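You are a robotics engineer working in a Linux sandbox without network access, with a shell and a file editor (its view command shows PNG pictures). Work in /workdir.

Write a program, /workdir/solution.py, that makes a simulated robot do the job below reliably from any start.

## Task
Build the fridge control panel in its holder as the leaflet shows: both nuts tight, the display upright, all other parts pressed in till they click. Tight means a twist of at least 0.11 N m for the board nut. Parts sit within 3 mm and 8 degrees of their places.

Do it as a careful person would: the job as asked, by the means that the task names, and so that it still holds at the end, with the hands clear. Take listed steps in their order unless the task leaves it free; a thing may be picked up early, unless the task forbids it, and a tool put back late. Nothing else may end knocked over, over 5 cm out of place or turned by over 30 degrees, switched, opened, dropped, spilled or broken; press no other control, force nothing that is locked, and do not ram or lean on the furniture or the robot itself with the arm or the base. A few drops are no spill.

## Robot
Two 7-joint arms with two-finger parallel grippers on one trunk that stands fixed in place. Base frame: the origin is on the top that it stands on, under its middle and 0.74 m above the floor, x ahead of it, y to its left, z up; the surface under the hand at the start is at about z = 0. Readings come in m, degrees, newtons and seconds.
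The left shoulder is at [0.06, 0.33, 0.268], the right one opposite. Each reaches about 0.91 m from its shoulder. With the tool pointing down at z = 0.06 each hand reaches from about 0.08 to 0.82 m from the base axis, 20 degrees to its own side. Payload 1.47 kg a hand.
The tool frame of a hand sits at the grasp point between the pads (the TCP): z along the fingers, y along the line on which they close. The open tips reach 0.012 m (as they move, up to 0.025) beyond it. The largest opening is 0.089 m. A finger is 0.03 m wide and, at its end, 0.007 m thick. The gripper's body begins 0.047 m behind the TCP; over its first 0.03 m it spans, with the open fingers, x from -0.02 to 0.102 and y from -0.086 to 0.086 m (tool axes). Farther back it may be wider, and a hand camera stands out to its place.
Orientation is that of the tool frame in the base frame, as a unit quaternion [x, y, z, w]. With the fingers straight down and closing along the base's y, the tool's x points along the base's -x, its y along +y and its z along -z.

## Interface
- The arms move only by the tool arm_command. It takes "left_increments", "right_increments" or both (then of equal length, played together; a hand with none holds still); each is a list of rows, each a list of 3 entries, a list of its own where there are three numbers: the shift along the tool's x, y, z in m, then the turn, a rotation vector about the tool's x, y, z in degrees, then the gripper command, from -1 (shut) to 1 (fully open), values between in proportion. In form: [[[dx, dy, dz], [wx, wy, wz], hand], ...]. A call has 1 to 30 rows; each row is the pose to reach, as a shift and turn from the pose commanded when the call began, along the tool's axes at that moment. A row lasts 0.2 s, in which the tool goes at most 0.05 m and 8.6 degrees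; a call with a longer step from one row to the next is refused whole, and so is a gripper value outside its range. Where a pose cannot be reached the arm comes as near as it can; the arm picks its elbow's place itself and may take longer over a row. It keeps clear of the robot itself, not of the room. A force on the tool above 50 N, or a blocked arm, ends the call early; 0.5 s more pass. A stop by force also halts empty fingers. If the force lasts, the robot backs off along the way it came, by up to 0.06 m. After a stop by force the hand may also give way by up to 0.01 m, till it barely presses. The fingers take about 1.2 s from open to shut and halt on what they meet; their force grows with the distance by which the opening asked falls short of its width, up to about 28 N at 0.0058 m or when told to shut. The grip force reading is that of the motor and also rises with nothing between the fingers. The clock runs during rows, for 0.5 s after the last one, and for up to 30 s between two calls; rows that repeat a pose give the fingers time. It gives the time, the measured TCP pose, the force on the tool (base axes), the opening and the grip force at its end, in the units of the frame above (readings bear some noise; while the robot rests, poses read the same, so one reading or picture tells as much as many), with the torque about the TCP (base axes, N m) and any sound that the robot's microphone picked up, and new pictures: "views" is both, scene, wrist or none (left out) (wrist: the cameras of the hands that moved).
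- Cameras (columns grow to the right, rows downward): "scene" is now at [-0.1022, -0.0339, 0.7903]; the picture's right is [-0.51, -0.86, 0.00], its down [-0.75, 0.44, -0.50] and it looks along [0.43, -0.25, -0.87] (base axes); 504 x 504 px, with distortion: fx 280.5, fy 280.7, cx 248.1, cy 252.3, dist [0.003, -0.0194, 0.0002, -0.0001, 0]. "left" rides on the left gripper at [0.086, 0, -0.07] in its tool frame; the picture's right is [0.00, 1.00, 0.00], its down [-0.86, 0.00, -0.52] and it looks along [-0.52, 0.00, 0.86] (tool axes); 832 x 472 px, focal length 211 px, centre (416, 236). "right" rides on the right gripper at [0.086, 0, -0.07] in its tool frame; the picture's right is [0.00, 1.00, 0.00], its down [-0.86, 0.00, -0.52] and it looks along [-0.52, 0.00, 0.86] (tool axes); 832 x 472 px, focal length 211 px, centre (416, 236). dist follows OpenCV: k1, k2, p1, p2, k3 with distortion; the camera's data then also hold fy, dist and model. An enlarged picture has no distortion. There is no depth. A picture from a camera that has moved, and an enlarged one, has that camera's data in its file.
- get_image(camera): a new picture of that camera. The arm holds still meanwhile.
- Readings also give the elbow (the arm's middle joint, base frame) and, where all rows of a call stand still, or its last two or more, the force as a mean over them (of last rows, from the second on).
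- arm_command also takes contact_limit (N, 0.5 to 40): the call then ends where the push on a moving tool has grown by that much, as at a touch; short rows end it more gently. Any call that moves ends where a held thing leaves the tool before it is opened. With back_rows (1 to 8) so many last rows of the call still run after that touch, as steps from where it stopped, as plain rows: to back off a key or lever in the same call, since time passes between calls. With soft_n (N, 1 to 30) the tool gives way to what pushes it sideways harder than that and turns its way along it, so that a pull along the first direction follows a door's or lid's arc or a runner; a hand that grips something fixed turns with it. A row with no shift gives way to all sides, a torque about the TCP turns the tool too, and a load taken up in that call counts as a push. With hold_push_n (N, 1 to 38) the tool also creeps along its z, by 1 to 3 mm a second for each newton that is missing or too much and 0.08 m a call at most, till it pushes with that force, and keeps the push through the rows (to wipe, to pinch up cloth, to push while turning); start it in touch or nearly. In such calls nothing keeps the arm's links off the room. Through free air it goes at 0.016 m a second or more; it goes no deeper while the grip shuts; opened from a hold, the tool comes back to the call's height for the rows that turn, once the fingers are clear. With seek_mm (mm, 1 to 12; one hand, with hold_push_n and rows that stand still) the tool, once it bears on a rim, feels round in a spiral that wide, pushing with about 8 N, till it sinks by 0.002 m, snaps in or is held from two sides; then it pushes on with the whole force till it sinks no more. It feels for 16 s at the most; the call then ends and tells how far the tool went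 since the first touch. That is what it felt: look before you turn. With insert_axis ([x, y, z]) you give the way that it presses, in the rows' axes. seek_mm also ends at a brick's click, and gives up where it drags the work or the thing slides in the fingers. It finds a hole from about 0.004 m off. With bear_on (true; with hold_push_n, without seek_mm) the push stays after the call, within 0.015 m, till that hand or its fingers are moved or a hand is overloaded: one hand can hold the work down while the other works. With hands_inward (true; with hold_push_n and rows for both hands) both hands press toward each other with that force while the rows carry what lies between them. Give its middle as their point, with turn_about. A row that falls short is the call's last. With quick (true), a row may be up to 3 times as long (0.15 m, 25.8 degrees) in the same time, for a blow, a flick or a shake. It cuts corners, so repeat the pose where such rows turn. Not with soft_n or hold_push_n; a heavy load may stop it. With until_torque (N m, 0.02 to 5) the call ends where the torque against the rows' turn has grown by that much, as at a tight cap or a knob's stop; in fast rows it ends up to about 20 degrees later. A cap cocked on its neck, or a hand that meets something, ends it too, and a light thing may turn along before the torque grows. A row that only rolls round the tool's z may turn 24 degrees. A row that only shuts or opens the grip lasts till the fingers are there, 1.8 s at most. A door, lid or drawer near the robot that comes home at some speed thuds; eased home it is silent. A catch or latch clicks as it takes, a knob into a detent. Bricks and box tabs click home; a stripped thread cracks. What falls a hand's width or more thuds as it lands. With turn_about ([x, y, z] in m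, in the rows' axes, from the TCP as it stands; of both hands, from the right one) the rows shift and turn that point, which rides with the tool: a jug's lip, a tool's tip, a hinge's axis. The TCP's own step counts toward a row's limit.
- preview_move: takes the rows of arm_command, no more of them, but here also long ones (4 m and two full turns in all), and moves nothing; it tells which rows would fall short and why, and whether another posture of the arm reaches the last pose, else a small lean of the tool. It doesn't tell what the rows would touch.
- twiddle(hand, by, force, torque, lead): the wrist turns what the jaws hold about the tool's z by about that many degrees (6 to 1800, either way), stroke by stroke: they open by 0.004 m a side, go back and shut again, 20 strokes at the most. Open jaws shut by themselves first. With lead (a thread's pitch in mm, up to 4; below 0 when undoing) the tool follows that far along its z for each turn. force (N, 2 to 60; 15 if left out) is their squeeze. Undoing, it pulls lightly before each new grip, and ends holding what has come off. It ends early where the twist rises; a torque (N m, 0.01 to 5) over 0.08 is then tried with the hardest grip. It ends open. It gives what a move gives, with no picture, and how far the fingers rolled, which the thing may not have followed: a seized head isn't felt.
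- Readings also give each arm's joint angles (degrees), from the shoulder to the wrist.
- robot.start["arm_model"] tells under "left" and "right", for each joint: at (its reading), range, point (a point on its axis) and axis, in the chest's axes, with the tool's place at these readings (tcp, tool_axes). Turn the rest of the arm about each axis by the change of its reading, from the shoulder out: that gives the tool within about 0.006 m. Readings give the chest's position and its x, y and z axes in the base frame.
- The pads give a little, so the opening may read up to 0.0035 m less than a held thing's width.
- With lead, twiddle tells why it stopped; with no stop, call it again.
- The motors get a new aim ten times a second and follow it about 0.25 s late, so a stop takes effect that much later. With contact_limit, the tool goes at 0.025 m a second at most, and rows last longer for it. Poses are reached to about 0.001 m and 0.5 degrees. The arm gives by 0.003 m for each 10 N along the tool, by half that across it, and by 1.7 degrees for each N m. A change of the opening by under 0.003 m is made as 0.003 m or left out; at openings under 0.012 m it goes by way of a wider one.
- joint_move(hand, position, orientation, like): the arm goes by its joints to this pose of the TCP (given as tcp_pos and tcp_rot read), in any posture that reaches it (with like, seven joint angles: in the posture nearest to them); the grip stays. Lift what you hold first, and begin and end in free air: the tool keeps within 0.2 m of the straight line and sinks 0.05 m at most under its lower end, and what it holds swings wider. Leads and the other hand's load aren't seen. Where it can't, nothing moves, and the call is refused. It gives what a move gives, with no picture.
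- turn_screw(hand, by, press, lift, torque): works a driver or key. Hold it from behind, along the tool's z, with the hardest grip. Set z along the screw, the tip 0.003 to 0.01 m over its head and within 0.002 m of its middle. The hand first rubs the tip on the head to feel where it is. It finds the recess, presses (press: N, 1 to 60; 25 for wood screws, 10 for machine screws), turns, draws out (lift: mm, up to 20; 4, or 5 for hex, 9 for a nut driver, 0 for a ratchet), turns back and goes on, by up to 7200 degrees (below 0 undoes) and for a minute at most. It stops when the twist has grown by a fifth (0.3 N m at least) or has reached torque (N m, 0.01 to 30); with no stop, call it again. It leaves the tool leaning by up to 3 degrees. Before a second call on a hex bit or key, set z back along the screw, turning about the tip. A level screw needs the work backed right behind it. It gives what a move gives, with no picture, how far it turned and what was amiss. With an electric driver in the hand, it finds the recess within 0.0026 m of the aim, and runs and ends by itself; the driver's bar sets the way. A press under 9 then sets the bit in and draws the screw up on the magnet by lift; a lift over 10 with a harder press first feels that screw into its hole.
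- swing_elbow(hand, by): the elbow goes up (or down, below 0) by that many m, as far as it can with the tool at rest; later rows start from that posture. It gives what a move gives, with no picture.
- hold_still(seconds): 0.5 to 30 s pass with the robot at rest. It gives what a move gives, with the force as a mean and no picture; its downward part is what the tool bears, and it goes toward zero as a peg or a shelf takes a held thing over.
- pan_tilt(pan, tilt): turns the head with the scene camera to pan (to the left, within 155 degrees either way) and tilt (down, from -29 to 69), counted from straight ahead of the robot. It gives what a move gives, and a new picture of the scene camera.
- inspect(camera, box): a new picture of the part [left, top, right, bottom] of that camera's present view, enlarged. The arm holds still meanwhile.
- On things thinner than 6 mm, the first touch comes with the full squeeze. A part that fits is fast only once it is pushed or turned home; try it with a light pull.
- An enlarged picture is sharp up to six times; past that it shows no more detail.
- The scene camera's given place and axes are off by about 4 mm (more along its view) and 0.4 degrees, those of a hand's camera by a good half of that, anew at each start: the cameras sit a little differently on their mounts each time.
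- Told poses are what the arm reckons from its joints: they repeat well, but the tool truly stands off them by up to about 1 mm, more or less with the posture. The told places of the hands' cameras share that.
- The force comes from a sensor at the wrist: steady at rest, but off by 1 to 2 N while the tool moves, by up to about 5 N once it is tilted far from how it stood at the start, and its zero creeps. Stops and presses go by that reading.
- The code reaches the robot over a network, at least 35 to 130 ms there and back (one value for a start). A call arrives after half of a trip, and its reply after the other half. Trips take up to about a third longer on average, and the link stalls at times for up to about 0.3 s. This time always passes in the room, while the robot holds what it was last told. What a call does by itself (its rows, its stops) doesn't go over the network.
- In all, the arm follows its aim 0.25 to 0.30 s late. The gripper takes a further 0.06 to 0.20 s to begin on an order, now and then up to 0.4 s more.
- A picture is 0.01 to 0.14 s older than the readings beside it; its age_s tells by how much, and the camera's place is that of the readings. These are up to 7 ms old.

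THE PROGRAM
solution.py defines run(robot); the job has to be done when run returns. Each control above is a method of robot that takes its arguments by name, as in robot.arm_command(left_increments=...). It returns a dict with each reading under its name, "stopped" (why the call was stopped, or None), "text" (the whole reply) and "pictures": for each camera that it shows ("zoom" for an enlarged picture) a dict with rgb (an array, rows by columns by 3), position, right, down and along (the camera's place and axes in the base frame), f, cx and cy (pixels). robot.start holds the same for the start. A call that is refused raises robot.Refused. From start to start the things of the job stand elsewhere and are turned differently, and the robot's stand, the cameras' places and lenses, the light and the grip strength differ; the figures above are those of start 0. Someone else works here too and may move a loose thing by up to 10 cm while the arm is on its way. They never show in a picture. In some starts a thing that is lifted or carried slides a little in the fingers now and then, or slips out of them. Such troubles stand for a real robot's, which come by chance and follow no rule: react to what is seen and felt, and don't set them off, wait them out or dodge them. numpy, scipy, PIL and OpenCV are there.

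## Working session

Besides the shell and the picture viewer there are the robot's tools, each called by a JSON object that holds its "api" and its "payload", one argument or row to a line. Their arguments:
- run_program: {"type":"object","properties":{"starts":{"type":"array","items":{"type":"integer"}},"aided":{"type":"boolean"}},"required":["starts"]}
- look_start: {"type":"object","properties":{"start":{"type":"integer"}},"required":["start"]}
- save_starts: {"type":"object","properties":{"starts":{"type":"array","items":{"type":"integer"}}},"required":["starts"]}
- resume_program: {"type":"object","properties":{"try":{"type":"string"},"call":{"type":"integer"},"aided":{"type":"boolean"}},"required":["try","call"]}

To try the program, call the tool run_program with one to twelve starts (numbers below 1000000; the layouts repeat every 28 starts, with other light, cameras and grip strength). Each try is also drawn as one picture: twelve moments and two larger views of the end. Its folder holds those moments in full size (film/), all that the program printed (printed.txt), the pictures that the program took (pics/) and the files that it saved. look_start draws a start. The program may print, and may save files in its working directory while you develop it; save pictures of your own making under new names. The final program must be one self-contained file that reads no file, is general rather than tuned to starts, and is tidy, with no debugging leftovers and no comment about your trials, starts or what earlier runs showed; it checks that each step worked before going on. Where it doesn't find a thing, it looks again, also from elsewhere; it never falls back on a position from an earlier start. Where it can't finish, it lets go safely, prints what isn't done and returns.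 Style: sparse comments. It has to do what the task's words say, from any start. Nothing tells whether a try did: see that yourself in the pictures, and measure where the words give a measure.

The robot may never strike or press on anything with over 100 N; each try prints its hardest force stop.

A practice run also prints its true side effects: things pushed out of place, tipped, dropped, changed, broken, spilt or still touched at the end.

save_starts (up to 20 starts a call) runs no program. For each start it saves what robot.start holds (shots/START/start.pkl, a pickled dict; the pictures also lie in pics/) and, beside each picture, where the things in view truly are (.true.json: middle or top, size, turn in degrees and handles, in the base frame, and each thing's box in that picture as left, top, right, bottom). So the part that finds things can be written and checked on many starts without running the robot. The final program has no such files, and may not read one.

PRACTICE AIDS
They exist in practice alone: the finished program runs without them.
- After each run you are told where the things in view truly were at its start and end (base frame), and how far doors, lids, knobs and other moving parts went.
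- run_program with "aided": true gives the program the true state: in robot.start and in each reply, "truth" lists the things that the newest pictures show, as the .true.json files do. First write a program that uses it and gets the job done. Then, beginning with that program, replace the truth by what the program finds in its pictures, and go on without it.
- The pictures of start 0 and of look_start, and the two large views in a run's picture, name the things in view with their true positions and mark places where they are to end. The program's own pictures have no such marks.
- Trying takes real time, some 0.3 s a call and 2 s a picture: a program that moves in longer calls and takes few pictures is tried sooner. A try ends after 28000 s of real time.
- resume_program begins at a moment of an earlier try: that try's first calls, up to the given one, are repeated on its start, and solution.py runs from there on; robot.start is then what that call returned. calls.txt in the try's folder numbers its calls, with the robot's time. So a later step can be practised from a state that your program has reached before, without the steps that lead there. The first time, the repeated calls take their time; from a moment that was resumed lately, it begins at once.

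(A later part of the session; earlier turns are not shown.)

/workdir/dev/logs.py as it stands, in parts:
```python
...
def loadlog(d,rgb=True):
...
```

```bash
cd /workdir; cat src/12_shapes.py src/14_kinds.py src/15_find.py; cat dev/spy.py dev/logwrap.py dev/logs.py dev/show.py dev/build.sh
```

```text
# ---------------------------------------------------------------- the things of the job (mm; x along the panel, z = 0 at the foot)

STUDS, KEYS = (-138, 138), (52, 78, 104)
MARK = 1  # tag of the edges that tell one end of a thing from the other


def arrow(tip, base, y):
    return np.array([[tip, y], [base, y - 3.9], [base, y + 3.9]])


def finger_shape(opening):
    """Both fingers in the tool frame."""
    finger = Shape(1.0).prism(rectangle(0, 1.025, 31.55, 2.05), 0.87, 39.2, -BRIGHT, bevel=0.2)
    finger.prism(rectangle(0, 4.43, 30.9, 4.76), 2.8, 40.9, -BRIGHT).prism(rectangle(0, 10.35, 14.5, 7.05), 11.7, 34, -BRIGHT)
    tips = Pose((0.87 * MM, 0, tip_depth(opening)), turn(EX * np.pi))
    shape = Shape(1.0)
    for side in (0, np.pi):
        shape.add(finger, tips @ Pose(R=turn(EZ * side)) @ Pose((0, opening / 2, 0)))
    return shape.done()


def hand_screen(opening):
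    """What the hand hides from its own camera, in the tool frame."""
    gap, tip = opening / 2 / MM, tip_depth(opening) / MM
    links = Shape().solid(np.array([[8, -75], [52, -75], [gap + 20, tip - 32], [gap, tip - 32]]), -13, 13)
    half = Shape().solid(rectangle(0, gap + 3.5, 34, 8.4), tip - 42, tip + 0.3)
    half.solid(rectangle(0, gap + 10, 18, 10), tip - 42, tip - 10).add(links, Pose(R=np.c_[EY, EZ, EX]))
    return Shape().solid(rectangle(0, 0, 80, 110), -150, -50).add(half).add(half, Pose(R=turn(EZ * np.pi)))


def plate_shape():
    shape = Shape(2.5).patch(arrow(-149.6, -134.9, -17.1), 23.3, RED, MARK).solid(rectangle(0, 0, 326, 62), 0, 18)
    for side, stud in zip((-1, 1), STUDS):
        shape.patch(rectangle(0, side * 11, 250, 5.6), 25.6).patch(circle(stud, 0, 17.9, 24), 25.9)
        shape.prism(circle(stud, 0, 5.1, 12), 26, 38, foot=False)
    return shape.done()


def holder_shape():
    return Shape(2.5).socket(rectangle(0, 0, 328.1, 63.8), rectangle(0, 0, 341.4, 76.9), 0, 19.2).add(plate_shape()).done()


def board_shape():
    shape = Shape().prism(rectangle(0, 0, 300, 42), 0, 2, GREEN).patch(arrow(-149, -134.4, -16.2), 2, RED, MARK)
    for x in (-67, -57, -35.5, -28.5, -4, 28):
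        shape.patch(rectangle(x, 0, 2.7, 8.4), 2, RED)
    for x in STUDS:
        shape.patch(circle(x, 0, 6.9, 12), 2, -GREEN)
    shape.socket(rectangle(-62, 0, 21.3, 21.3), rectangle(-62, 0, 26.1, 26.1), 2, 7, MARK)
    shape.socket(circle(-32, 0, 17.2, 24), circle(-32, 0, 23.4, 24), 2, 7, MARK)
    shape.socket(rectangle(12, 0, 49.3, 25.3), rectangle(12, 0, 54.1, 30.1), 2, 7)
    for x in KEYS:
        shape.prism(rectangle(x, 0, 11.5, 11.5), 2, 7, -GREEN).solid(circle(x, 0, 5, 8), 7, 26)
    for x in (-112.7, -83.3):
        shape.prism(rectangle(x, 0, 11, 13.6), 2, 13.3, -GREEN)
    return shape.done()


def fuse_shape():
    tube = Shape(1.0).prism(circle(0, 0, 6.2, 24), -16, 16)
    shape = Shape(1.0).add(tube, Pose((0, 0, 3 * MM), turn(EY * np.pi / 2)))
    for side in (-1, 1):
        shape.line((side * 9.7, -2, 5.7), (side * 9.7, 2, 5.7), -side * EX)
    return shape.done()


def fuse_rest_shape():
    shape = Shape(1.5).prism(rectangle(0, 0, 50, 30), 0, 2.7, RED)
    for x, y in itertools.product((-12, 12), (-7.4, 7.4)):
        shape.prism(rectangle(x, y, 8, 7), 2.7, 13.8, foot=False, creases=True)
    return shape.done()


def display_shape():
    shape = Shape(1.5).prism(rectangle(0, 0, 47.8, 23.8), 0, 18, -BRIGHT, creases=True, bevel=0.3)
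    return shape.patch(rectangle(0, -9.6, 42.6, 2.5), 18, BRIGHT, MARK).done()


def cover_shape():
    shape = Shape(2.5).prism(rectangle(0, 0, 320, 56), 0, 33.8, creases=True)
    shape.patch(rectangle(12, 0, 48.5, 25.5), 33.8, -BRIGHT)
    for x in KEYS:
        shape.patch(circle(x, 0, 17.1, 24), 33.8, -BRIGHT, MARK)
    return shape.done()


def nut_shape():
    return Shape(1.0).prism(circle(0, 0, 20.1), 0, 11, YELLOW, bevel=0.45).patch(circle(0, 0, 4.9, 12), 11, -BRIGHT).done()


def round_shape(diameter, height, colour):
    return Shape(1.0).prism(circle(0, 0, diameter), 0, height, colour, bevel=0.15).done()


def relay_shape():
    return Shape(1.0).prism(rectangle(0, 0, 20, 20), 0, 18, BLUE, creases=True, bevel=0.15).done()


LEAFLET_LEAN = Pose(R=turn(EX * np.radians(62)))


def leaflet_shape():
    """The ruled sheet, which leans back from its foot."""
    sheet = Shape(8.0).patch(rectangle(0, 148.5, 420, 297), 0)
    for x in (-202, -121.5, -40.5, 40.5, 121.5, 202):
        sheet.line((x, 8, 0), (x, 272, 0), EX)
    for y in (8, 140, 272):
        sheet.line((-202, y, 0), (202, y, 0), EY)
    return Shape(8.0).add(sheet, LEAFLET_LEAN).done()


def hue_of(rgb):
    """Hue in degrees from red toward yellow, and saturation."""
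    red, green, blue = np.moveaxis(rgb / (rgb.sum(-1, keepdims=True) + 15), -1, 0)
    across, along = (red + green) / 2 - blue, 0.866 * (red - green)
    return np.degrees(np.arctan2(across, along)), np.hypot(across, along)


def coloured(hue, width, strong, too_strong=9.0):
    def likeness(rgb, _cell):
        found, saturation = hue_of(rgb)
        match = np.exp(-(wrap(found - hue, 360) / width) ** 2 - (saturation / too_strong) ** 4)
        return match * np.clip(1.4 * saturation / strong - 0.4, 0, 1)
    return likeness


def black(rgb, cell):
    light = rgb.mean(2) + 5
    around = cv2.morphologyEx(light, cv2.MORPH_CLOSE, np.ones((int(0.02 / cell) * 2 + 1,) * 2))
    return np.clip(np.log(around / light) / 0.7 - 0.15, 0, 1) * np.clip(2 - hue_of(rgb)[1] / 0.09, 0, 1)


def cream(rgb, _cell):
    hue, saturation = hue_of(rgb)
    return np.clip(saturation * np.sin(np.radians(hue)) / 0.035, -1, 1.3) * np.exp(-(saturation / 0.08) ** 4)


def digits(rgb, cell):
    dark = black(rgb, cell)
    return np.minimum(dark + 2 * cv2.blur(dark, (9, 9)) * coloured(140, 30, 0.08)(rgb, cell), 1)


def white(rgb, _cell):
    light = rgb.mean(2) + 5
    around = cv2.morphologyEx(light, cv2.MORPH_OPEN, np.ones((7, 7)))
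    return np.clip(np.log(light / around) / 0.3, 0, 1) * np.clip(2 - hue_of(rgb)[1] / 0.04, 0, 1)


@dataclass(eq=False)
class Kind:
    """A sort of thing; all lengths are in mm.

    turns: in how many ways it looks the same, 0 if round. rim: the wall of a hollow thing.
    grip: the width between the pads, their place along it, and the height of their tips.
    """
    name: str
    shape: Shape
    size: tuple
    likeness: object
    turns: int = 0
    grip: tuple = None
    rim: float = 0.0
    foot: float = 0.0
    posts: tuple = ()

    @property
    def long(self):
        return self.size[0] > 100

    @property
    def height(self):
        return self.size[2] * MM

    @property
    def width(self):
        return self.grip[0] * MM

    def corners(self, more=0.0):
        length, width = np.array(self.size[:2]) * MM / 2 + more
        return np.array(list(itertools.product((-length, length), (-width, width), (0, self.height))))

    def screen(self, more):
        return Shape().solid(rectangle(0, 0, self.size[0] + 2 * more, self.size[1] + 2 * more), -1, self.size[2] + more / 2)


HOLDER = Kind('holder', holder_shape(), (342, 78, 20), coloured(50, 20, 0.07, 0.2), 1, rim=8,
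              posts=((0, 310, 47, 26), (-138, 6, 6, 39), (138, 6, 6, 39)))
BOARD = Kind('board', board_shape(), (300, 42, 2), coloured(177, 22, 0.1), 1, (30.1, 4, 3), foot=12,
             posts=((78, 64, 12, 26), (-98, 41, 14, 14), (-18, 114, 30, 7)))
COVER = Kind('cover', cover_shape(), (320, 56, 34), cream, 1, (56, 0, 21))
FUSE_REST = Kind('fuse rest', fuse_rest_shape(), (50, 30, 14), coloured(50, 20, 0.07, 0.18), 2)
FUSE = Kind('fuse', fuse_shape(), (32, 6.2, 6), white, 2, (6.2, 0, -0.5))
DISPLAY = Kind('display', display_shape(), (48, 24, 18), digits, 1, (24, 0, 8))
RELAY = Kind('relay', relay_shape(), (20, 20, 18), coloured(-104, 9, 0.2), 4, (20, 0, 8))
BUZZER = Kind('buzzer', round_shape(16, 17, -BRIGHT), (16, 16, 17), black, 0, (16, 0, 8))
NUT = Kind('nut', nut_shape(), (20, 20, 11), coloured(71, 9, 0.2), 0, (20, 0, 3))
CAPS = [Kind(f'{name} cap', round_shape(15, 16, colour), (15, 15, 16), likeness, 0, (15, 0, 8.5))
        for name, colour, likeness in (('orange', ORANGE, coloured(52, 11, 0.25)), ('blue', BLUE, coloured(-117, 9, 0.2)),
                                       ('green', GREEN, coloured(150, 18, 0.16)))]
PLATE, LEAFLET = plate_shape(), leaflet_shape()
STUD = Shape(1.0).prism(circle(0, 0, 5.1, 24), 0, 10.3, -GREEN, foot=False, bevel=0.2).done()
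STEM = Shape(1.0).patch(circle(0, 0, 5, 24), 0, BRIGHT).done()
NUT_PAIR = Shape(1.0).add(NUT.shape, Pose((STUDS[0] * MM, 0, 28.5 * MM))).add(NUT.shape, Pose((STUDS[1] * MM, 0, 28.5 * MM))).done()
HALF_TURN = Pose(R=turn(EZ * np.pi))


# ---------------------------------------------------------------- finding things on the bench

def ground(xs, ys, z):
    return np.stack([*np.meshgrid(xs, ys, indexing='ij'), np.full((len(xs), len(ys)), z)], -1)


def bench_tint(view, wall):
    points = ground(np.arange(0.1, 0.5, 0.005), np.arange(wall + 0.03, wall + 0.65, 0.005), 0)
    return grey_tint(view.sample(view.project(points))[view.shows(points)])


def find_wall(view):
    """The y of the foot of the wall on the right: a long straight step from light to dark."""
    ys = np.arange(-0.3, -0.95, -0.002)
    points = ground(np.arange(0, 0.56, 0.01), ys, 0)
    light, seen = np.log(view.sample(view.project(points)).mean(2) + 8), view.shows(points)
    seen = seen[:, :-5] & seen[:, 5:]
    votes = (np.clip((light[:, :-5] - light[:, 5:]) / 0.2, 0, 1) * seen).sum(0)
    long = np.flatnonzero(votes > np.maximum(0.8 * seen.sum(0), 24))
    return ys[long[0]] - 0.012 if len(long) else None


def find_leaflet(views, holder):
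    """The foot of the leaflet, which stands behind the holder."""
    search = [(0.021, 0.003), (0.045, 0.003), (0.14, 0.02)]
    fits = [fit_pose(views, LEAFLET, Pose.flat(holder.p[0] + x, holder.p[1] + y, 0, -np.pi / 2), spread=(0.05, 0.1, 0.2),
                     search=search, reach=(3 * MM, 2 * MM))
            for x in (0.18, 0.22, 0.26) for y in (-0.085, 0, 0.085)]
    pose, fit = max(fits, key=lambda found: found[1].score)
    return pose if fit.score > 0.3 else None


def plan(views, xs, ys, z, measure):
    """A measure of the colours on a level plane, as a mean over the views that see each spot."""
    points = ground(xs, ys, z)
    total, weights = np.zeros((2, len(xs), len(ys)), np.float32)
    for view in views:
        weight = cv2.resize(view.shows(points[::3, ::3]).astype(np.float32), (len(ys), len(xs)))
        weight /= ((points - view.camera.p) ** 2).sum(-1) ** 2
        total += weight * measure(view.sample(view.project(points)), xs[1] - xs[0])
        weights += weight
    return total / (weights + 1e-6)


def stencil(kind, yaw, cell):
    """Positive on a thing's footprint, negative round it."""
    half = np.array(kind.size[:2]) / 2
    span = int((np.hypot(*half) + 14) * MM / cell)
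    local = ground(*[np.arange(-span, span + 1) * cell / MM] * 2, 0) @ turn(EZ * yaw)
    beyond = (np.abs(local[..., :2]) - half).max(-1) if kind.turns else np.linalg.norm(local, axis=-1) - half[0]
    core = (beyond < 0) & (beyond > -(kind.rim or 99))
    ring = ((beyond > 5) & (beyond < 12)) | ((kind.rim > 0) & (beyond < -kind.rim - 6))
    return (core / core.sum() - ring / ring.sum()).astype(np.float32)


def candidates(views, kind, low, high, count):
    """Poses at which the views show a patch of the thing's colour and size, with their strength."""
    cell = (3 if kind.long else 2) * MM
    xs, ys = np.arange(low[0], high[0], cell), np.arange(low[1], high[1], cell)
    fused = plan(views, xs, ys, kind.foot * MM + kind.height * (0.8 if kind.long else 0.5), kind.likeness)
    yaws = np.radians(np.arange(0, 180 / max(kind.turns / 2, 1), 2 if kind.long else 15) if kind.turns else [0])
    scores = np.array([cv2.filter2D(fused, -1, stencil(kind, yaw, cell), borderType=cv2.BORDER_CONSTANT) for yaw in yaws])
    best = scores.max(0)
    for _ in range(count):
        i, j = np.unravel_index(best.argmax(), best.shape)
        if best[i, j] < 0.12:
            return
        yield Pose.flat(xs[i], ys[j], 0, yaws[scores[:, i, j].argmax()]), best[i, j]
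        best[np.hypot(*np.meshgrid(xs - xs[i], ys - ys[j], indexing='ij')) < 0.3 * sum(kind.size[:2]) * MM + 0.008] = 0


def refine(views, kind, pose, slack):
    """Fits a thing that lies within slack of a pose."""
    if not kind.long:
        search = [(slack, 0.7 * MM)] * 2 + [(min(40 * slack, 0.2) * bool(kind.turns), 0.04)]
        return fit_pose(views, kind.shape, pose, spread=(2 * slack, 2 * slack, 0.2 if kind.turns else 1e-6), search=search)
    free, spread = (FREE, (0.02, 0.02, 0.01, 0.15, 0.05, 0.05)) if kind is BOARD else (FLAT, (0.02, 0.02, 0.05))
    spans = {0: (2 * slack, MM), 1: (slack, MM), 5: (5 * slack, 0.006)}
    return fit_pose(views, kind.shape, pose, free, spread, [spans.get(axis, (0, 1)) for axis in free], Pose.flat(*pose.p, pose.yaw),
                    reach=np.array([2, 1.2, 0.7, 0.5]) * MM)


def lies(kind, pose):
    """The ways in which a thing may lie on a patch."""
    ways = [pose @ Pose(R=turn(EZ * yaw)) for yaw in {1: (0, np.pi), 4: (0, 0.4, 0.8, 1.2)}.get(kind.turns, [0])]
    if kind is not BOARD:
        return ways
    return [way @ Pose((0, 0, z), turn(EX * roll))
            for way in ways for z, roll in ((0.012, 0), (0.006, 0), (0, 0), (0.008, 0.38), (0.008, -0.38))]


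def best_fit(views, kind, poses, slack):
    return max((refine(views, kind, pose, slack) for pose in poses), key=lambda pair: pair[1].score + 0.3 * pair[1].share(MARK))


def find(views, kind, low, high):
    """The pose of the best match for a kind of thing, and how good it is."""
    found, worth = None, 0.0
    for pose, strength in candidates(views, kind, low, high, 5):
        if strength * 0.9 > worth:
            pose, fit = best_fit(views, kind, lies(kind, pose), 5 * MM)
            if fit.score > 0.4 and strength * fit.score > worth:
                found, worth = pose, strength * fit.score
    return found, worth


class Clutter:
    """How far each spot of the bench is from anything that does not look like bare bench."""
    CELL = 3 * MM

    def __init__(self, views, low, high):
        def odd(rgb, _cell):
            light = np.log(rgb.mean(2) + 10)
            return np.clip(np.maximum(hue_of(rgb)[1] / 0.04, np.abs(light - cv2.blur(light, (7, 7))) / 0.07) - 1, 0, 1)

        self.low = np.array(low)
        share = plan(views, np.arange(low[0], high[0], self.CELL), np.arange(low[1], high[1], self.CELL), 0.004, odd)
        taken = cv2.morphologyEx((share > 0.45).astype(np.uint8), cv2.MORPH_OPEN, np.ones((2, 2)))
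        self.gaps = cv2.distanceTransform(1 - taken, cv2.DIST_L2, 5) * self.CELL

    def gap(self, points):
        cells = np.clip(np.rint((points[..., :2] - self.low) / self.CELL).astype(int), 0, np.subtract(self.gaps.shape, 1))
        return self.gaps[cells[..., 0], cells[..., 1]]


# ---- dev trace
import sys as _sys, time as _time
np.set_printoptions(precision=1,suppress=True,linewidth=200)
_TR=open('trace.txt','w'); _S={'b':None,'truth':[],'n':0,'t':0}
_NAMES={'holder':'panel back plate','board':'circuit board','cover':'panel cover','display':'number display','nut':'board nut','orange cap':'orange key cap','blue cap':'blue key cap','green cap':'green key cap'}
def _say(*a): print(f"{_S['n']:4d} t{_S['t']:.0f}",*a,file=_TR,flush=True)
def _truth(kind,pose):
    ts=[t for t in _S['truth'] if t['name']==_NAMES.get(kind.name,kind.name)]
    if not ts: return ''
    c=pose((0,0,.013 if kind is BOARD else kind.height/2)); t=min(ts,key=lambda t:np.linalg.norm(c-t['centre']))
    ey=wrap(np.degrees(pose.yaw)-t['yaw'],360/kind.turns) if kind.turns and 'yaw' in t else 0
    return f" TRUE err{(c-t['centre'])*1e3} yaw{ey:.1f} tilt{t.get('tilt')} z{t.get('foot_top_z')}"
_call=Link.call
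def _c(s,name,**k):
    _S['n']+=1
    if _S['n']>1100 or _S['t']>2200: raise SystemError('dev budget')
    try: r=_call(s,name,**k)
    except Refusal as e: _say('REFUSED',str(e)[:300]); raise
    _S['t']=r.get('time',_S['t'])
    if r.get('truth'): _S['truth']=r['truth']
    if r.get('stopped') and 'as was asked' not in r['stopped']: _say('STOP',name,r['stopped'][:200])
    if r.get('heard'): _say('HEARD',r['heard'])
    for l in r.get('text','').split('\n'):
        if any(w in l for w in ('leant','fell short','falls short','bumped','touched','slid','slip')): _say('TEXT',l[:200])
    return r
Link.call=_c
_fp=fit_pose
def fit_pose(views,shape,pose,*a,**k):
    p,f=_fp(views,shape,pose,*a,**k); who=_sys._getframe(1).f_code.co_name
    if who in ('measure_plate','measure_hold','aim'):
        kind=[q for q in (BOARD,COVER,FUSE,DISPLAY,RELAY,BUZZER,NUT,*CAPS) if q.shape is shape]; d=pose.step_to(p)
        _say('  fit',who,kind[0].name if kind else 'pin/plate',f's{f.score:.2f} n{f.count} d{d[:3]@Pose.flat(0,0,0,pose.yaw).R*1e3} r{np.degrees(d[3:]@Pose.flat(0,0,0,pose.yaw).R)}',_truth(kind[0],p) if kind else '')
    return p,f
def _wrap(cls,name,show):
    f=getattr(cls,name)
    def g(s,*a,**k):
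        try: r=f(s,*a,**k)
        except Exception as e:
            if not getattr(e,'_said',0): e._said=1; _say('RAISE',name,type(e).__name__,e)
            raise
        if show: _say(name,show(s,r,*a))
        return r
    setattr(cls,name,g)
_bf=best_fit
def best_fit(views,kind,poses,slack):
    p,f=_bf(views,kind,poses,slack)
    if _sys._getframe(1).f_code.co_name!='find': _say('  best',kind.name,f's{f.score:.2f} m{f.share(MARK):.2f} n{f.count} d{(p.p-poses[0].p)*1e3} tilt{np.degrees(p.tilt):.1f}',_truth(kind,p))
    return p,f
_rf=refine
def refine(views,kind,pose,slack):
    p,f=_rf(views,kind,pose,slack)
    if _sys._getframe(1).f_code.co_name=='confirm': _say('  refine',kind.name,f's{f.score:.2f} n{f.count} d{(p.p-pose.p)*1e3} tilt{np.degrees(p.tilt):.1f}',_truth(kind,p))
    return p,f
_wrap(Bench,'survey',lambda s,r:' '.join(f"{t.kind.name}{t.pose.p*1e3 if t.pose else None}" for t in s.things)+f' wall{s.wall:.3f} leaflet{s.leaflet.p*1e3}')
_wrap(Bench,'search',lambda s,r,t,*a:f'{t.kind.name} {t.pose.p*1e3}'+_truth(t.kind,t.pose))
_wrap(Handler,'take',lambda s,r,t,*a:f'== {t.kind.name} {s.active.side} o{s.active.opening*1e3:.1f} lean{180-np.degrees(s.active.tool.tilt):.0f} q{np.degrees(s.active.joints).round()}')
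_wrap(Handler,'put_down',lambda s,r,*a:'')
_wrap(Handler,'recover',lambda s,r,*a:'')
_wrap(Builder,'touch',lambda s,r,*a:f'{r*1e3:.1f}')
_wrap(Builder,'push',lambda s,r,*a:f"{r} {a}")
_wrap(Builder,'screw',lambda s,r,*a:f"{r}")
_wrap(Builder,'fit',None)
_wrap(Builder,'build',None)
_wrap(Arm,'sink',lambda s,r,*a:f"{r*1e3:.1f} of {a[0]*1e3:.0f} F{s.reading('contact_force')}")
_st=Builder.stroke
def _stroke(s,sweep,pace,torque,*a):
    r=_st(s,sweep,pace,torque,*a); _S['turn']=_S.get('turn',0)+sweep
    if r or pace<5: _say('stroke',sweep,pace,torque,r,'sum',_S['turn'])
    return r
Builder.stroke=_stroke
class Logged:
    def __init__(s,robot):
        s._r=robot; s.start=robot.start; s.Refused=robot.Refused; s.log=[('start',{},s._strip(robot.start))]
    def _strip(s,r):
        o={k:v for k,v in r.items() if k!='pictures'}
        o['pictures']={c:{a:b for a,b in p.items() if a!='rgb'} for c,p in (r.get('pictures') or {}).items()}
        return o
    def __getattr__(s,n):
        f=getattr(s._r,n)
        def g(**kw):
            try: r=f(**kw)
            except s.Refused as e:
                s.log.append((n,kw,{'refused':str(e)})); raise
            s.log.append((n,kw,s._strip(r))); return r
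        return g
_run=run
def run(robot):
    import pickle
    L=Logged(robot)
    try: _run(L)
    finally: pickle.dump(L.log,open('log.pkl','wb'))
import pickle,glob,json,numpy as np,os
from PIL import Image
def loadlog(d,rgb=True):
    log=pickle.load(open(d+'/log.pkl','rb'))
    js=sorted(glob.glob(d+'/pics/*.json')); js=[j for j in js if 'true' not in j]
    meta=[(j,json.load(open(j))) for j in js]; used=set()
    last=None
    for n,kw,r in log:
        if 'right_tcp_pos' in r: last=r
        for c,p in r.get('pictures',{}).items():
            for j,m in meta:
                if j not in used and j.endswith('_'+c+'.json') and abs(m.get('age_s',0)-p.get('age_s',0))<1e-6 and ('position' not in m or np.allclose(m['position'],p['position'])):
                    used.add(j); p['file']=j[:-5]+'.png'; p['reading']=last; p['hand']=kw.get('camera',c)
                    if rgb: p['rgb']=np.asarray(Image.open(p['file']).convert('RGB'))
                    break
    return log
def pics(d,rgb=True):
    return [p for n,kw,r in loadlog(d,rgb) for p in r.get('pictures',{}).values() if 'file' in p]
# show.py cols scale run:idx ...  (pictures by call index; run like 019_start6)
from common import *
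if os.path.exists('/tmp/s.png'): os.remove('/tmp/s.png')
ims=[]; L={}
for a in sys.argv[3:]:
    d,ii=a.split(':')
    if d not in L: L[d]=loadlog('runs/'+d,False)
    for i in ii.split(','):
        if i[0]=='f': im=np.asarray(Image.open(sorted(glob.glob(f'runs/{d}/film/*'))[int(i[1:])]).convert('RGB'))
        else:
            k=int(i)
            while not any('file' in p for p in L[d][k][2].get('pictures',{}).values()): k-=1
            im=bright(np.asarray(Image.open([p for p in L[d][k][2]['pictures'].values() if 'file' in p][-1]['file']).convert('RGB')))
        im=im.copy(); cv2.putText(im,f'{d[4:]}:{i}',(5,22),0,.7,(255,255,0),2); ims.append(im)
tile(ims,int(sys.argv[1]),'/tmp/s.png',float(sys.argv[2]))
#!/bin/bash
# build.sh [extra dev files...] : solution.py = src + extras
cd /workdir; cat src/*.py "$@" > solution.py; python -m py_compile solution.py
```

```bash
cd /workdir; cat dev/common.py; cat > /tmp/n1.py <<'E'
import sys; sys.path.insert(0,'dev')
from common import *
for d in sys.argv[1:]:
    L=loadlog('runs/'+d,False); print('=====',d)
    for i,(n,kw,r) in enumerate(L):
        if 'until_torque' in kw:
            rows=kw['right_increments']
            print(i,len(rows),kw['until_torque'],'t%.1f'%r['time'],'z%.1f'%(r['right_tcp_pos'][2]*1e3),'F',np.array(r['right_contact_force']),'M',np.array(r['right_moment']),'o%.1f'%(r['right_opening']*1e3),'q7',r['right_joint angles'][6],(r['stopped'] or '')[:150])
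E
python /tmp/n1.py 019_start6 019_start20 | cut -c1-260
```

```text
import sys,glob,os,pickle,json
sys.path.insert(0,'/workdir/dev')
from logs import *
from PIL import Image
for _f in sorted(glob.glob('/workdir/src/*.py')): exec(compile(open(_f).read(),_f,'exec'),globals())
np.set_printoptions(precision=4,suppress=True,linewidth=200)
def bright(rgb): return (255*(rgb/255.)**0.7).astype(np.uint8)
def draw(fit,view,k=1,im=None):
    if im is None: im=cv2.resize(bright(view.rgb),None,fx=k,fy=k,interpolation=cv2.INTER_CUBIC)
    for s,h in zip(fit.sightings,fit.hits):
        if s.view is view:
            for p,ok in zip(s.pixels(fit.x),h):
                cv2.circle(im,tuple(np.rint(((p+0.5)*k-0.5)*16).astype(int).tolist()),12,(0,255,255) if ok>0.3 else (255,0,0),-1,cv2.LINE_AA,4)
    return im
def tile(ims,cols,out,scale=1):
    w=max(i.shape[1] for i in ims); h=max(i.shape[0] for i in ims)
    S=np.zeros((h*((len(ims)+cols-1)//cols),w*cols,3),np.uint8)
    for k,i in enumerate(ims): S[k//cols*h:k//cols*h+i.shape[0],k%cols*w:k%cols*w+i.shape[1]]=i
    if scale!=1: S=cv2.resize(S,None,fx=scale,fy=scale,interpolation=cv2.INTER_AREA)
    Image.fromarray(S).save(out)
def ortho(view,pose,z,u0,u1,v0,v1,s=6,grid=10):
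    U,V=np.meshgrid(np.arange(u0,u1,1/s),np.arange(v1,v0,-1/s))
    m=view.project(pose(np.stack([U,V,U*0+z],-1)*MM)).astype(np.float32)
    im=bright(cv2.remap(view.rgb,m,None,cv2.INTER_CUBIC))
    if grid:
        for k in range(int(np.ceil(u0/grid)),int(u1/grid)+1):
            x=int(round((k*grid-u0)*s)); cv2.putText(im,str(k*grid),(x+2,12),0,0.4,(255,255,0))
            for j in range(int(np.ceil(v0/grid)),int(v1/grid)+1):
                cv2.circle(im,(x,int(round((v1-j*grid)*s))),1,(255,0,255),-1)
    return im
def loadpic(f):
    j=json.load(open(f.replace('.png','.json'))); j={k:(np.array(v) if isinstance(v,list) else v) for k,v in j.items()}
    j['rgb']=np.asarray(Image.open(f).convert('RGB')); j['file']=f; return j
===== 019_start6
82 12 0.1 t117.5 z59.1 F [0.  1.4 3.1] M [ 0.08 -0.01  0.02] o19.3 q7 125.4 
83 12 0.1 t121.3 z58.8 F [-0.9 -0.5  3.3] M [ 0.11 -0.03  0.02] o20.0 q7 125.2 
84 12 0.1 t125.2 z59.3 F [-1.  -0.9  3.2] M [ 0.03 -0.01  0.01] o20.0 q7 125.0 
85 12 0.1 t129.4 z59.0 F [-1.2 -0.5  3.7] M [ 0.04 -0.01  0.01] o18.7 q7 125.4 
86 12 0.1 t133.5 z58.8 F [-1.2 -0.2  3.7] M [0.   0.   0.02] o20.0 q7 125.2 
87 12 0.1 t137.4 z59.4 F [-0.7 -0.9  3.3] M [0.04 0.02 0.01] o20.0 q7 124.9 
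88 12 0.1 t141.6 z59.0 F [-1.1 -0.1  3.6] M [-0.01  0.   -0.02] o19.3 q7 126.1 
89 12 0.1 t145.5 z58.9 F [-0.8 -0.4  3.3] M [ 0.06 -0.02  0.01] o19.6 q7 125.3 
90 12 0.1 t149.6 z59.2 F [-1.4 -0.1  3.6] M [ 0.03 -0.05  0.01] o20.0 q7 125.0 
91 12 0.1 t153.4 z59.1 F [-1.5 -0.3  3.7] M [-0.01 -0.05  0.01] o19.3 q7 126.3 
92 12 0.1 t157.9 z58.9 F [-0.2  1.5  3.1] M [ 0.05 -0.02  0.01] o19.6 q7 125.5 
93 12 0.1 t162.2 z59.3 F [-0.4 -0.8  3.6] M [ 0.08 -0.01  0.  ] o20.0 q7 126.3 
94 12 0.1 t166.4 z58.9 F [-1.1 -0.9  4.6] M [-0.07 -0.05 -0.03] o19.3 q7 126.2 
95 12 0.1 t170.8 z58.9 F [-1.6 -0.9  3.5] M [ 0.1  -0.02  0.02] o19.6 q7 126.7 
96 12 0.1 t174.8 z58.8 F [-0.2 -0.5  0.6] M [ 0.03 -0.05 -0.03] o20.0 q7 126.7 
97 12 0.1 t179.1 z58.7 F [-0.5 -0.6  0.3] M [ 0.05 -0.08 -0.03] o19.3 q7 126.9 
98 12 0.1 t183.0 z59.4 F [-1.6  0.   3.5] M [ 0.02 -0.03  0.01] o19.6 q7 127.2 
99 12 0.1 t187.1 z59.2 F [-1.6  0.   3.5] M [ 0.02 -0.02 -0.02] o20.0 q7 127.6 
100 12 0.1 t191.1 z59.0 F [-1.8  0.   3.6] M [-0.04 -0.02  0.01] o19.3 q7 126.7 
101 22 0.1 t197.3 z59.5 F [-1.1 -0.3  3.6] M [ 0.   -0.02  0.  ] o19.6 q7 126.4 
102 22 0.1 t203.2 z59.2 F [-1.1  0.3  3.6] M [0.02 0.   0.  ] o20.0 q7 126.8 
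103 22 0.1 t209.3 z60.0 F [0.4 6.8 1.5] M [-0.07 -0.2  -0.08] o20.0 q7 122.2 stopped in row 22 (right hand): the torque grew by the amount asked; the commanded pose is now the measured one
108 24 0.17 t219.6 z59.8 F [-1.  -0.5  2. ] M [-0.05 -0.03 -0.03] o20.0 q7 127.3 
109 24 0.17 t223.6 z60.4 F [-0.2  0.1  1.8] M [-0.05 -0.05 -0.08] o19.3 q7 106.4 stopped in row 13 (right hand): the torque grew by the amount asked; the commanded pose is now the measured one
===== 019_start20
83 12 0.1 t112.5 z59.3 F [-1.2  0.1  3.7] M [0.04 0.05 0.03] o20.0 q7 138.5 
84 12 0.1 t116.3 z58.9 F [-1.4  0.   3.9] M [-0.04  0.02  0.04] o19.6 q7 139.4 
85 12 0.1 t120.4 z58.8 F [1.9 0.4 2.4] M [0.04 0.09 0.  ] o19.1 q7 138.3 
86 12 0.1 t124.3 z58.8 F [-0.3  0.   0.7] M [-0.04  0.    0.  ] o20.0 q7 139.4 
87 12 0.1 t128.1 z58.9 F [-1.9  0.   3.7] M [-0.03 -0.08  0.03] o19.6 q7 139.1 
88 12 0.1 t132.1 z59.1 F [-1.6  0.2  4.1] M [-0.02  0.03  0.04] o19.1 q7 138.8 
89 12 0.1 t135.9 z59.5 F [-1.2 -0.8  3.5] M [0.01 0.06 0.03] o20.0 q7 139.6 
90 12 0.1 t140.1 z58.9 F [-1.2 -0.5  3.9] M [0.02 0.05 0.03] o20.0 q7 139.3 
91 12 0.1 t144.0 z59.3 F [-0.9 -0.2  3.4] M [0.04 0.05 0.03] o19.1 q7 138.4 
92 12 0.1 t148.1 z59.4 F [1.3 0.  2.8] M [ 0.07 -0.01  0.  ] o19.6 q7 139.2 
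93 12 0.1 t151.9 z58.8 F [ 0.3 -0.5  0.5] M [0.03 0.02 0.03] o20.0 q7 138.5 
94 12 0.1 t155.9 z59.1 F [-1.5  0.1  3.3] M [-0.03 -0.01  0.03] o19.1 q7 138.4 
95 12 0.1 t159.7 z59.3 F [-1.3 -0.5  3.5] M [0.02 0.03 0.01] o19.6 q7 139.7 
96 12 0.1 t163.8 z59.0 F [-1.8 -0.2  3.7] M [0.04 0.   0.02] o20.0 q7 139.2 
97 12 0.1 t167.8 z58.8 F [ 0.1 -0.1  0.5] M [0.02 0.   0.  ] o19.1 q7 138.3 
98 12 0.1 t171.7 z59.0 F [-1.3 -0.4  3.8] M [0.05 0.05 0.04] o19.6 q7 139.4 
99 12 0.1 t176.1 z59.2 F [-1.6 -0.3  3.2] M [ 0.03 -0.03  0.03] o20.0 q7 139.0 
100 12 0.1 t180.3 z59.3 F [-1.1 -0.4  3.7] M [0.05 0.06 0.02] o19.1 q7 139.8 
101 12 0.1 t184.4 z58.8 F [ 0.1 -0.6  0.1] M [ 0.04 -0.05  0.  ] o19.6 q7 139.5 
102 22 0.1 t190.8 z59.0 F [-0.3 -0.4  3.4] M [0.04 0.03 0.04] o20.0 q7 138.6 
103 22 0.1 t196.6 z59.0 F [-1.9  0.1  3.4] M [ 0.03 -0.02  0.02] o19.1 q7 138.3 
104 22 0.1 t202.4 z58.8 F [ 0.  -0.1  0.4] M [-0.02 -0.01  0.02] o19.1 q7 134.9 stopped in row 22 (right hand): the torque grew by the amount asked; the commanded pose is now the measured one
107 24 0.17 t210.6 z59.4 F [-0.5  0.4  0.2] M [-0.05  0.    0.17] o19.1 q7 138.8 
108 24 0.17 t217.9 z59.4 F [ 0.1 -0.1  0.3] M [0.06 0.05 0.09] o19.1 q7 139.5 
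109 24 0.17 t221.2 z59.9 F [0.  0.2 0.6] M [-0.04  0.04  0.01] o19.1 q7 111.7 stopped in row 9 (right hand): the torque grew by the amount asked; the commanded pose is now the measured one
144 8 0.1 t269.1 z59.3 F [-0.9 -0.8  2.9] M [-0.04  0.06  0.03] o19.1 q7 159.9 
145 8 0.1 t272.2 z59.1 F [-0.5 -0.8  3. ] M [-0.01  0.1   0.01] o19.1 q7 160.2 
146 8 0.1 t275.2 z58.9 F [-0.4  0.   0.5] M [ 0.01  0.   -0.01] o19.1 q7 159.8 
147 8 0.1 t278.4 z59.8 F [-0.7 -1.   3. ] M [0.01 0.01 0.02] o19.1 q7 159.6 
148 8 0.1 t281.6 z59.7 F [-0.4 -0.8  3.3] M [-0.05  0.07  0.01] o19.1 q7 159.2 
149 8 0.1 t284.6 z59.3 F [-0.8 -0.9  2.9] M [-0.01  0.04  0.01] o19.1 q7 159.7 
150 8 0.1 t288.0 z59.0 F [-0.5 -0.6  2.9] M [0.   0.02 0.  ] o19.1 q7 160.0 
151 8 0.1 t291.1 z59.8 F [-0.6 -1.   2.7] M [0.   0.04 0.03] o19.1 q7 159.7 
152 8 0.1 t294.5 z59.5 F [-0.6 -0.9  2.9] M [-0.02  0.07  0.01] o19.1 q7 159.7 
153 8 0.1 t297.5 z59.2 F [-0.9 -1.6  2.9] M [0.06 0.01 0.02] o19.1 q7 159.9 
154 8 0.1 t300.6 z59.8 F [-0.5 -1.   2.8] M [0.06 0.07 0.01] o19.1 q7 159.2 
155 8 0.1 t303.9 z59.5 F [-1.  -1.2  3. ] M [0.02 0.05 0.02] o19.1 q7 159.4 
156 8 0.1 t306.9 z59.3 F [-1.8 -1.3  3.4] M [0.02 0.04 0.02] o19.1 q7 159.4 
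157 8 0.1 t310.2 z59.0 F [-1.  -0.9  3.2] M [0.03 0.06 0.02] o19.1 q7 159.5 
158 8 0.1 t313.5 z59.0 F [-1.2 -0.8  3.2] M [0.01 0.01 0.03] o19.1 q7 159.6 
159 8 0.1 t316.6 z59.8 F [-2.3 -1.6  3.9] M [0.   0.17 0.01] o19.1 q7 159.6 
160 8 0.1 t320.1 z59.6 F [-1.5 -1.1  3.8] M [-0.06  0.09  0.02] o19.1 q7 159.5 
161 8 0.1 t323.4 z59.4 F [-1.1 -0.4  3.1] M [-0.02  0.03  0.01] o19.1 q7 159.1 
162 8 0.1 t326.6 z59.0 F [-2.3 -1.   3.6] M [0.   0.04 0.01] o19.1 q7 159.2 
163 8 0.1 t330.2 z58.8 F [-2.3 -1.5  3.5] M [0.06 0.01 0.01] o19.1 q7 159.1 
164 8 0.1 t333.7 z58.9 F [-2.4 -1.3  3.8] M [-0.03  0.04  0.02] o19.1 q7 159.0 
165 8 0.1 t337.2 z60.0 F [-2.3 -1.4  3.3] M [0.01 0.03 0.01] o19.1 q7 158.8 
166 8 0.1 t340.8 z59.8 F [-0.6 -0.6  3.5] M [-0.06  0.11  0.03] o19.1 q7 158.6 
167 8 0.1 t343.8 z59.1 F [-0.8 -0.7  3.2] M [-0.04  0.06  0.02] o19.1 q7 159.0 
168 8 0.1 t347.1 z58.9 F [-0.6 -1.   3.3] M [-0.02  0.11  0.02] o19.1 q7 159.3 
169 8 0.1 t350.8 z59.5 F [-1.8 -0.7  3.5] M [-0.06  0.08  0.01] o19.1 q7 159.2 
170 8 0.1 t354.5 z59.3 F [-0.8 -0.9  3.2] M [0.   0.08 0.01] o19.1 q7 158.9 
171 8 0.1 t357.7 z59.0 F [-1.9 -1.1  4. ] M [0.01 0.08 0.  ] o19.1 q7 159.1 
172 8 0.1 t361.2 z58.7 F [-2.  -1.2  3.6] M [0.   0.08 0.02] o19.1 q7 159.0 
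173 8 0.1 t364.7 z59.6 F [-2.2 -1.3  3.5] M [-0.02 -0.05  0.01] o19.1 q7 159.1 
174 8 0.1 t368.1 z59.5 F [-1.8 -1.1  3.7] M [-0.01  0.07  0.01] o19.1 q7 159.4 
175 8 0.1 t371.7 z59.4 F [-0.6 -1.   2.9] M [0.02 0.08 0.01] o19.1 q7 159.4 
176 8 0.1 t374.7 z59.9 F [-2.8 -2.5  6.1] M [0.  0.1 0. ] o19.1 q7 159.0 
177 8 0.1 t378.4 z59.7 F [-1.1 -0.7  3.2] M [0.01 0.06 0.01] o19.1 q7 158.8 
178 8 0.1 t381.6 z59.5 F [-1.3 -1.3  3.6] M [0.   0.07 0.02] o19.1 q7 158.9 
179 8 0.1 t384.6 z59.1 F [-1.6 -1.3  3.7] M [0.   0.05 0.01] o19.1 q7 159.1 
180 8 0.1 t387.9 z59.6 F [-1.1 -1.1  3. ] M [0.04 0.06 0.  ] o19.1 q7 158.6 
181 8 0.1 t391.0 z59.2 F [-2.2 -2.   3.7] M [0.02 0.11 0.01] o19.1 q7 159.2 
182 8 0.1 t394.5 z59.2 F [-1.6 -1.6  3.7] M [0.03 0.06 0.01] o19.1 q7 159.4 
183 8 0.1 t398.2 z59.1 F [-1.3 -1.   3.6] M [0.07 0.03 0.02] o19.1 q7 159.3 
184 8 0.1 t401.3 z59.7 F [-0.7 -0.8  3.4] M [0.   0.06 0.  ] o19.1 q7 159.1 
185 8 0.1 t405.0 z59.4 F [-0.9 -1.   3. ] M [0.02 0.07 0.  ] o19.1 q7 159.1 
186 8 0.1 t408.1 z59.1 F [-0.8 -1.   3.1] M [0.01 0.08 0.01] o19.1 q7 159.1 
187 8 0.1 t411.5 z59.1 F [-0.5 -0.4  3. ] M [-0.04  0.11  0.02] o19.1 q7 158.8 
188 8 0.1 t414.7 z59.3 F [-0.9 -1.   2.8] M [-0.01  0.05  0.01] o19.1 q7 158.8 
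189 8 0.1 t418.0 z59.3 F [-0.8 -0.9  2.8] M [-0.03  0.07  0.  ] o19.1 q7 158.9 
190 8 0.1 t421.4 z59.1 F [-1.6 -1.   3.7] M [-0.08  0.12  0.01] o19.1 q7 159.0 
191 8 0.1 t424.5 z59.6 F [-2.1 -1.5  3.7] M [ 0.03  0.   -0.01] o19.1 q7 158.9 
192 8 0.1 t427.7 z59.3 F [-2.1 -1.6  3.4] M [ 0.06 -0.03 -0.01] o19.1 q7 159.2 
193 12 0.1 t431.6 z59.0 F [-0.4 -0.9  3.2] M [0.01 0.06 0.  ] o19.1 q7 159.2 
194 12 0.1 t435.6 z59.6 F [-1.1 -1.5  2.8] M [0.04 0.   0.02] o19.1 q7 159.3 
195 12 0.1 t439.5 z59.4 F [-0.5 -1.1  3.1] M [0.   0.07 0.02] o19.1 q7 159.3 
196 12 0.1 t443.4 z59.3 F [-0.6 -0.9  3.1] M [-0.02  0.08  0.01] o19.1 q7 158.8 
197 12 0.1 t447.4 z59.1 F [-1.9 -1.6  3.4] M [0.04 0.04 0.02] o19.1 q7 158.8 
198 12 0.1 t451.9 z59.0 F [-1.6 -1.   3.5] M [-0.04  0.09  0.01] o19.1 q7 159.0 
199 12 0.1 t456.5 z59.6 F [-1.8 -1.5  4. ] M [0.03 0.04 0.02] o19.1 q7 158.9 
200 12 0.1 t460.4 z59.3 F [-0.9 -1.4  3. ] M [0.09 0.06 0.02] o19.1 q7 158.9 
201 12 0.1 t464.4 z58.9 F [-0.8 -1.1  3.2] M [-0.01  0.07  0.02] o19.1 q7 159.3 
202 12 0.1 t468.5 z59.8 F [-1.  -1.   2.9] M [0.03 0.05 0.  ] o19.1 q7 159.1 
203 12 0.1 t472.5 z59.4 F [0.3 0.5 1.1] M [ 0.04  0.1  -0.15] o18.7 q7 146.0 stopped in row 10 (right hand): the torque grew by the amount asked; the commanded pose is now the measured one
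206 24 0.17 t481.1 z60.3 F [0.5 0.1 0.3] M [0.02 0.03 0.22] o19.1 q7 158.4 
207 24 0.17 t487.6 z60.2 F [ 0.3 -0.7  3.7] M [0.05 0.08 0.19] o19.1 q7 158.8 
208 24 0.17 t494.4 z60.1 F [0.2 0.1 0.5] M [0.01 0.03 0.15] o19.1 q7 158.3 
209 24 0.17 t501.2 z60.2 F [-0.7 -0.7  3.5] M [ 0.05 -0.01  0.17] o19.1 q7 158.9 
210 24 0.17 t508.1 z60.2 F [0.1 0.2 0.6] M [-0.04  0.04  0.13] o18.7 q7 158.7 
211 24 0.17 t511.4 z61.1 F [ 0.5 -0.4  1. ] M [ 0.09  0.06 -0.04] o19.1 q7 126.9 stopped in row 8 (right hand): the torque grew by the amount asked; the commanded pose is now the measured one
```

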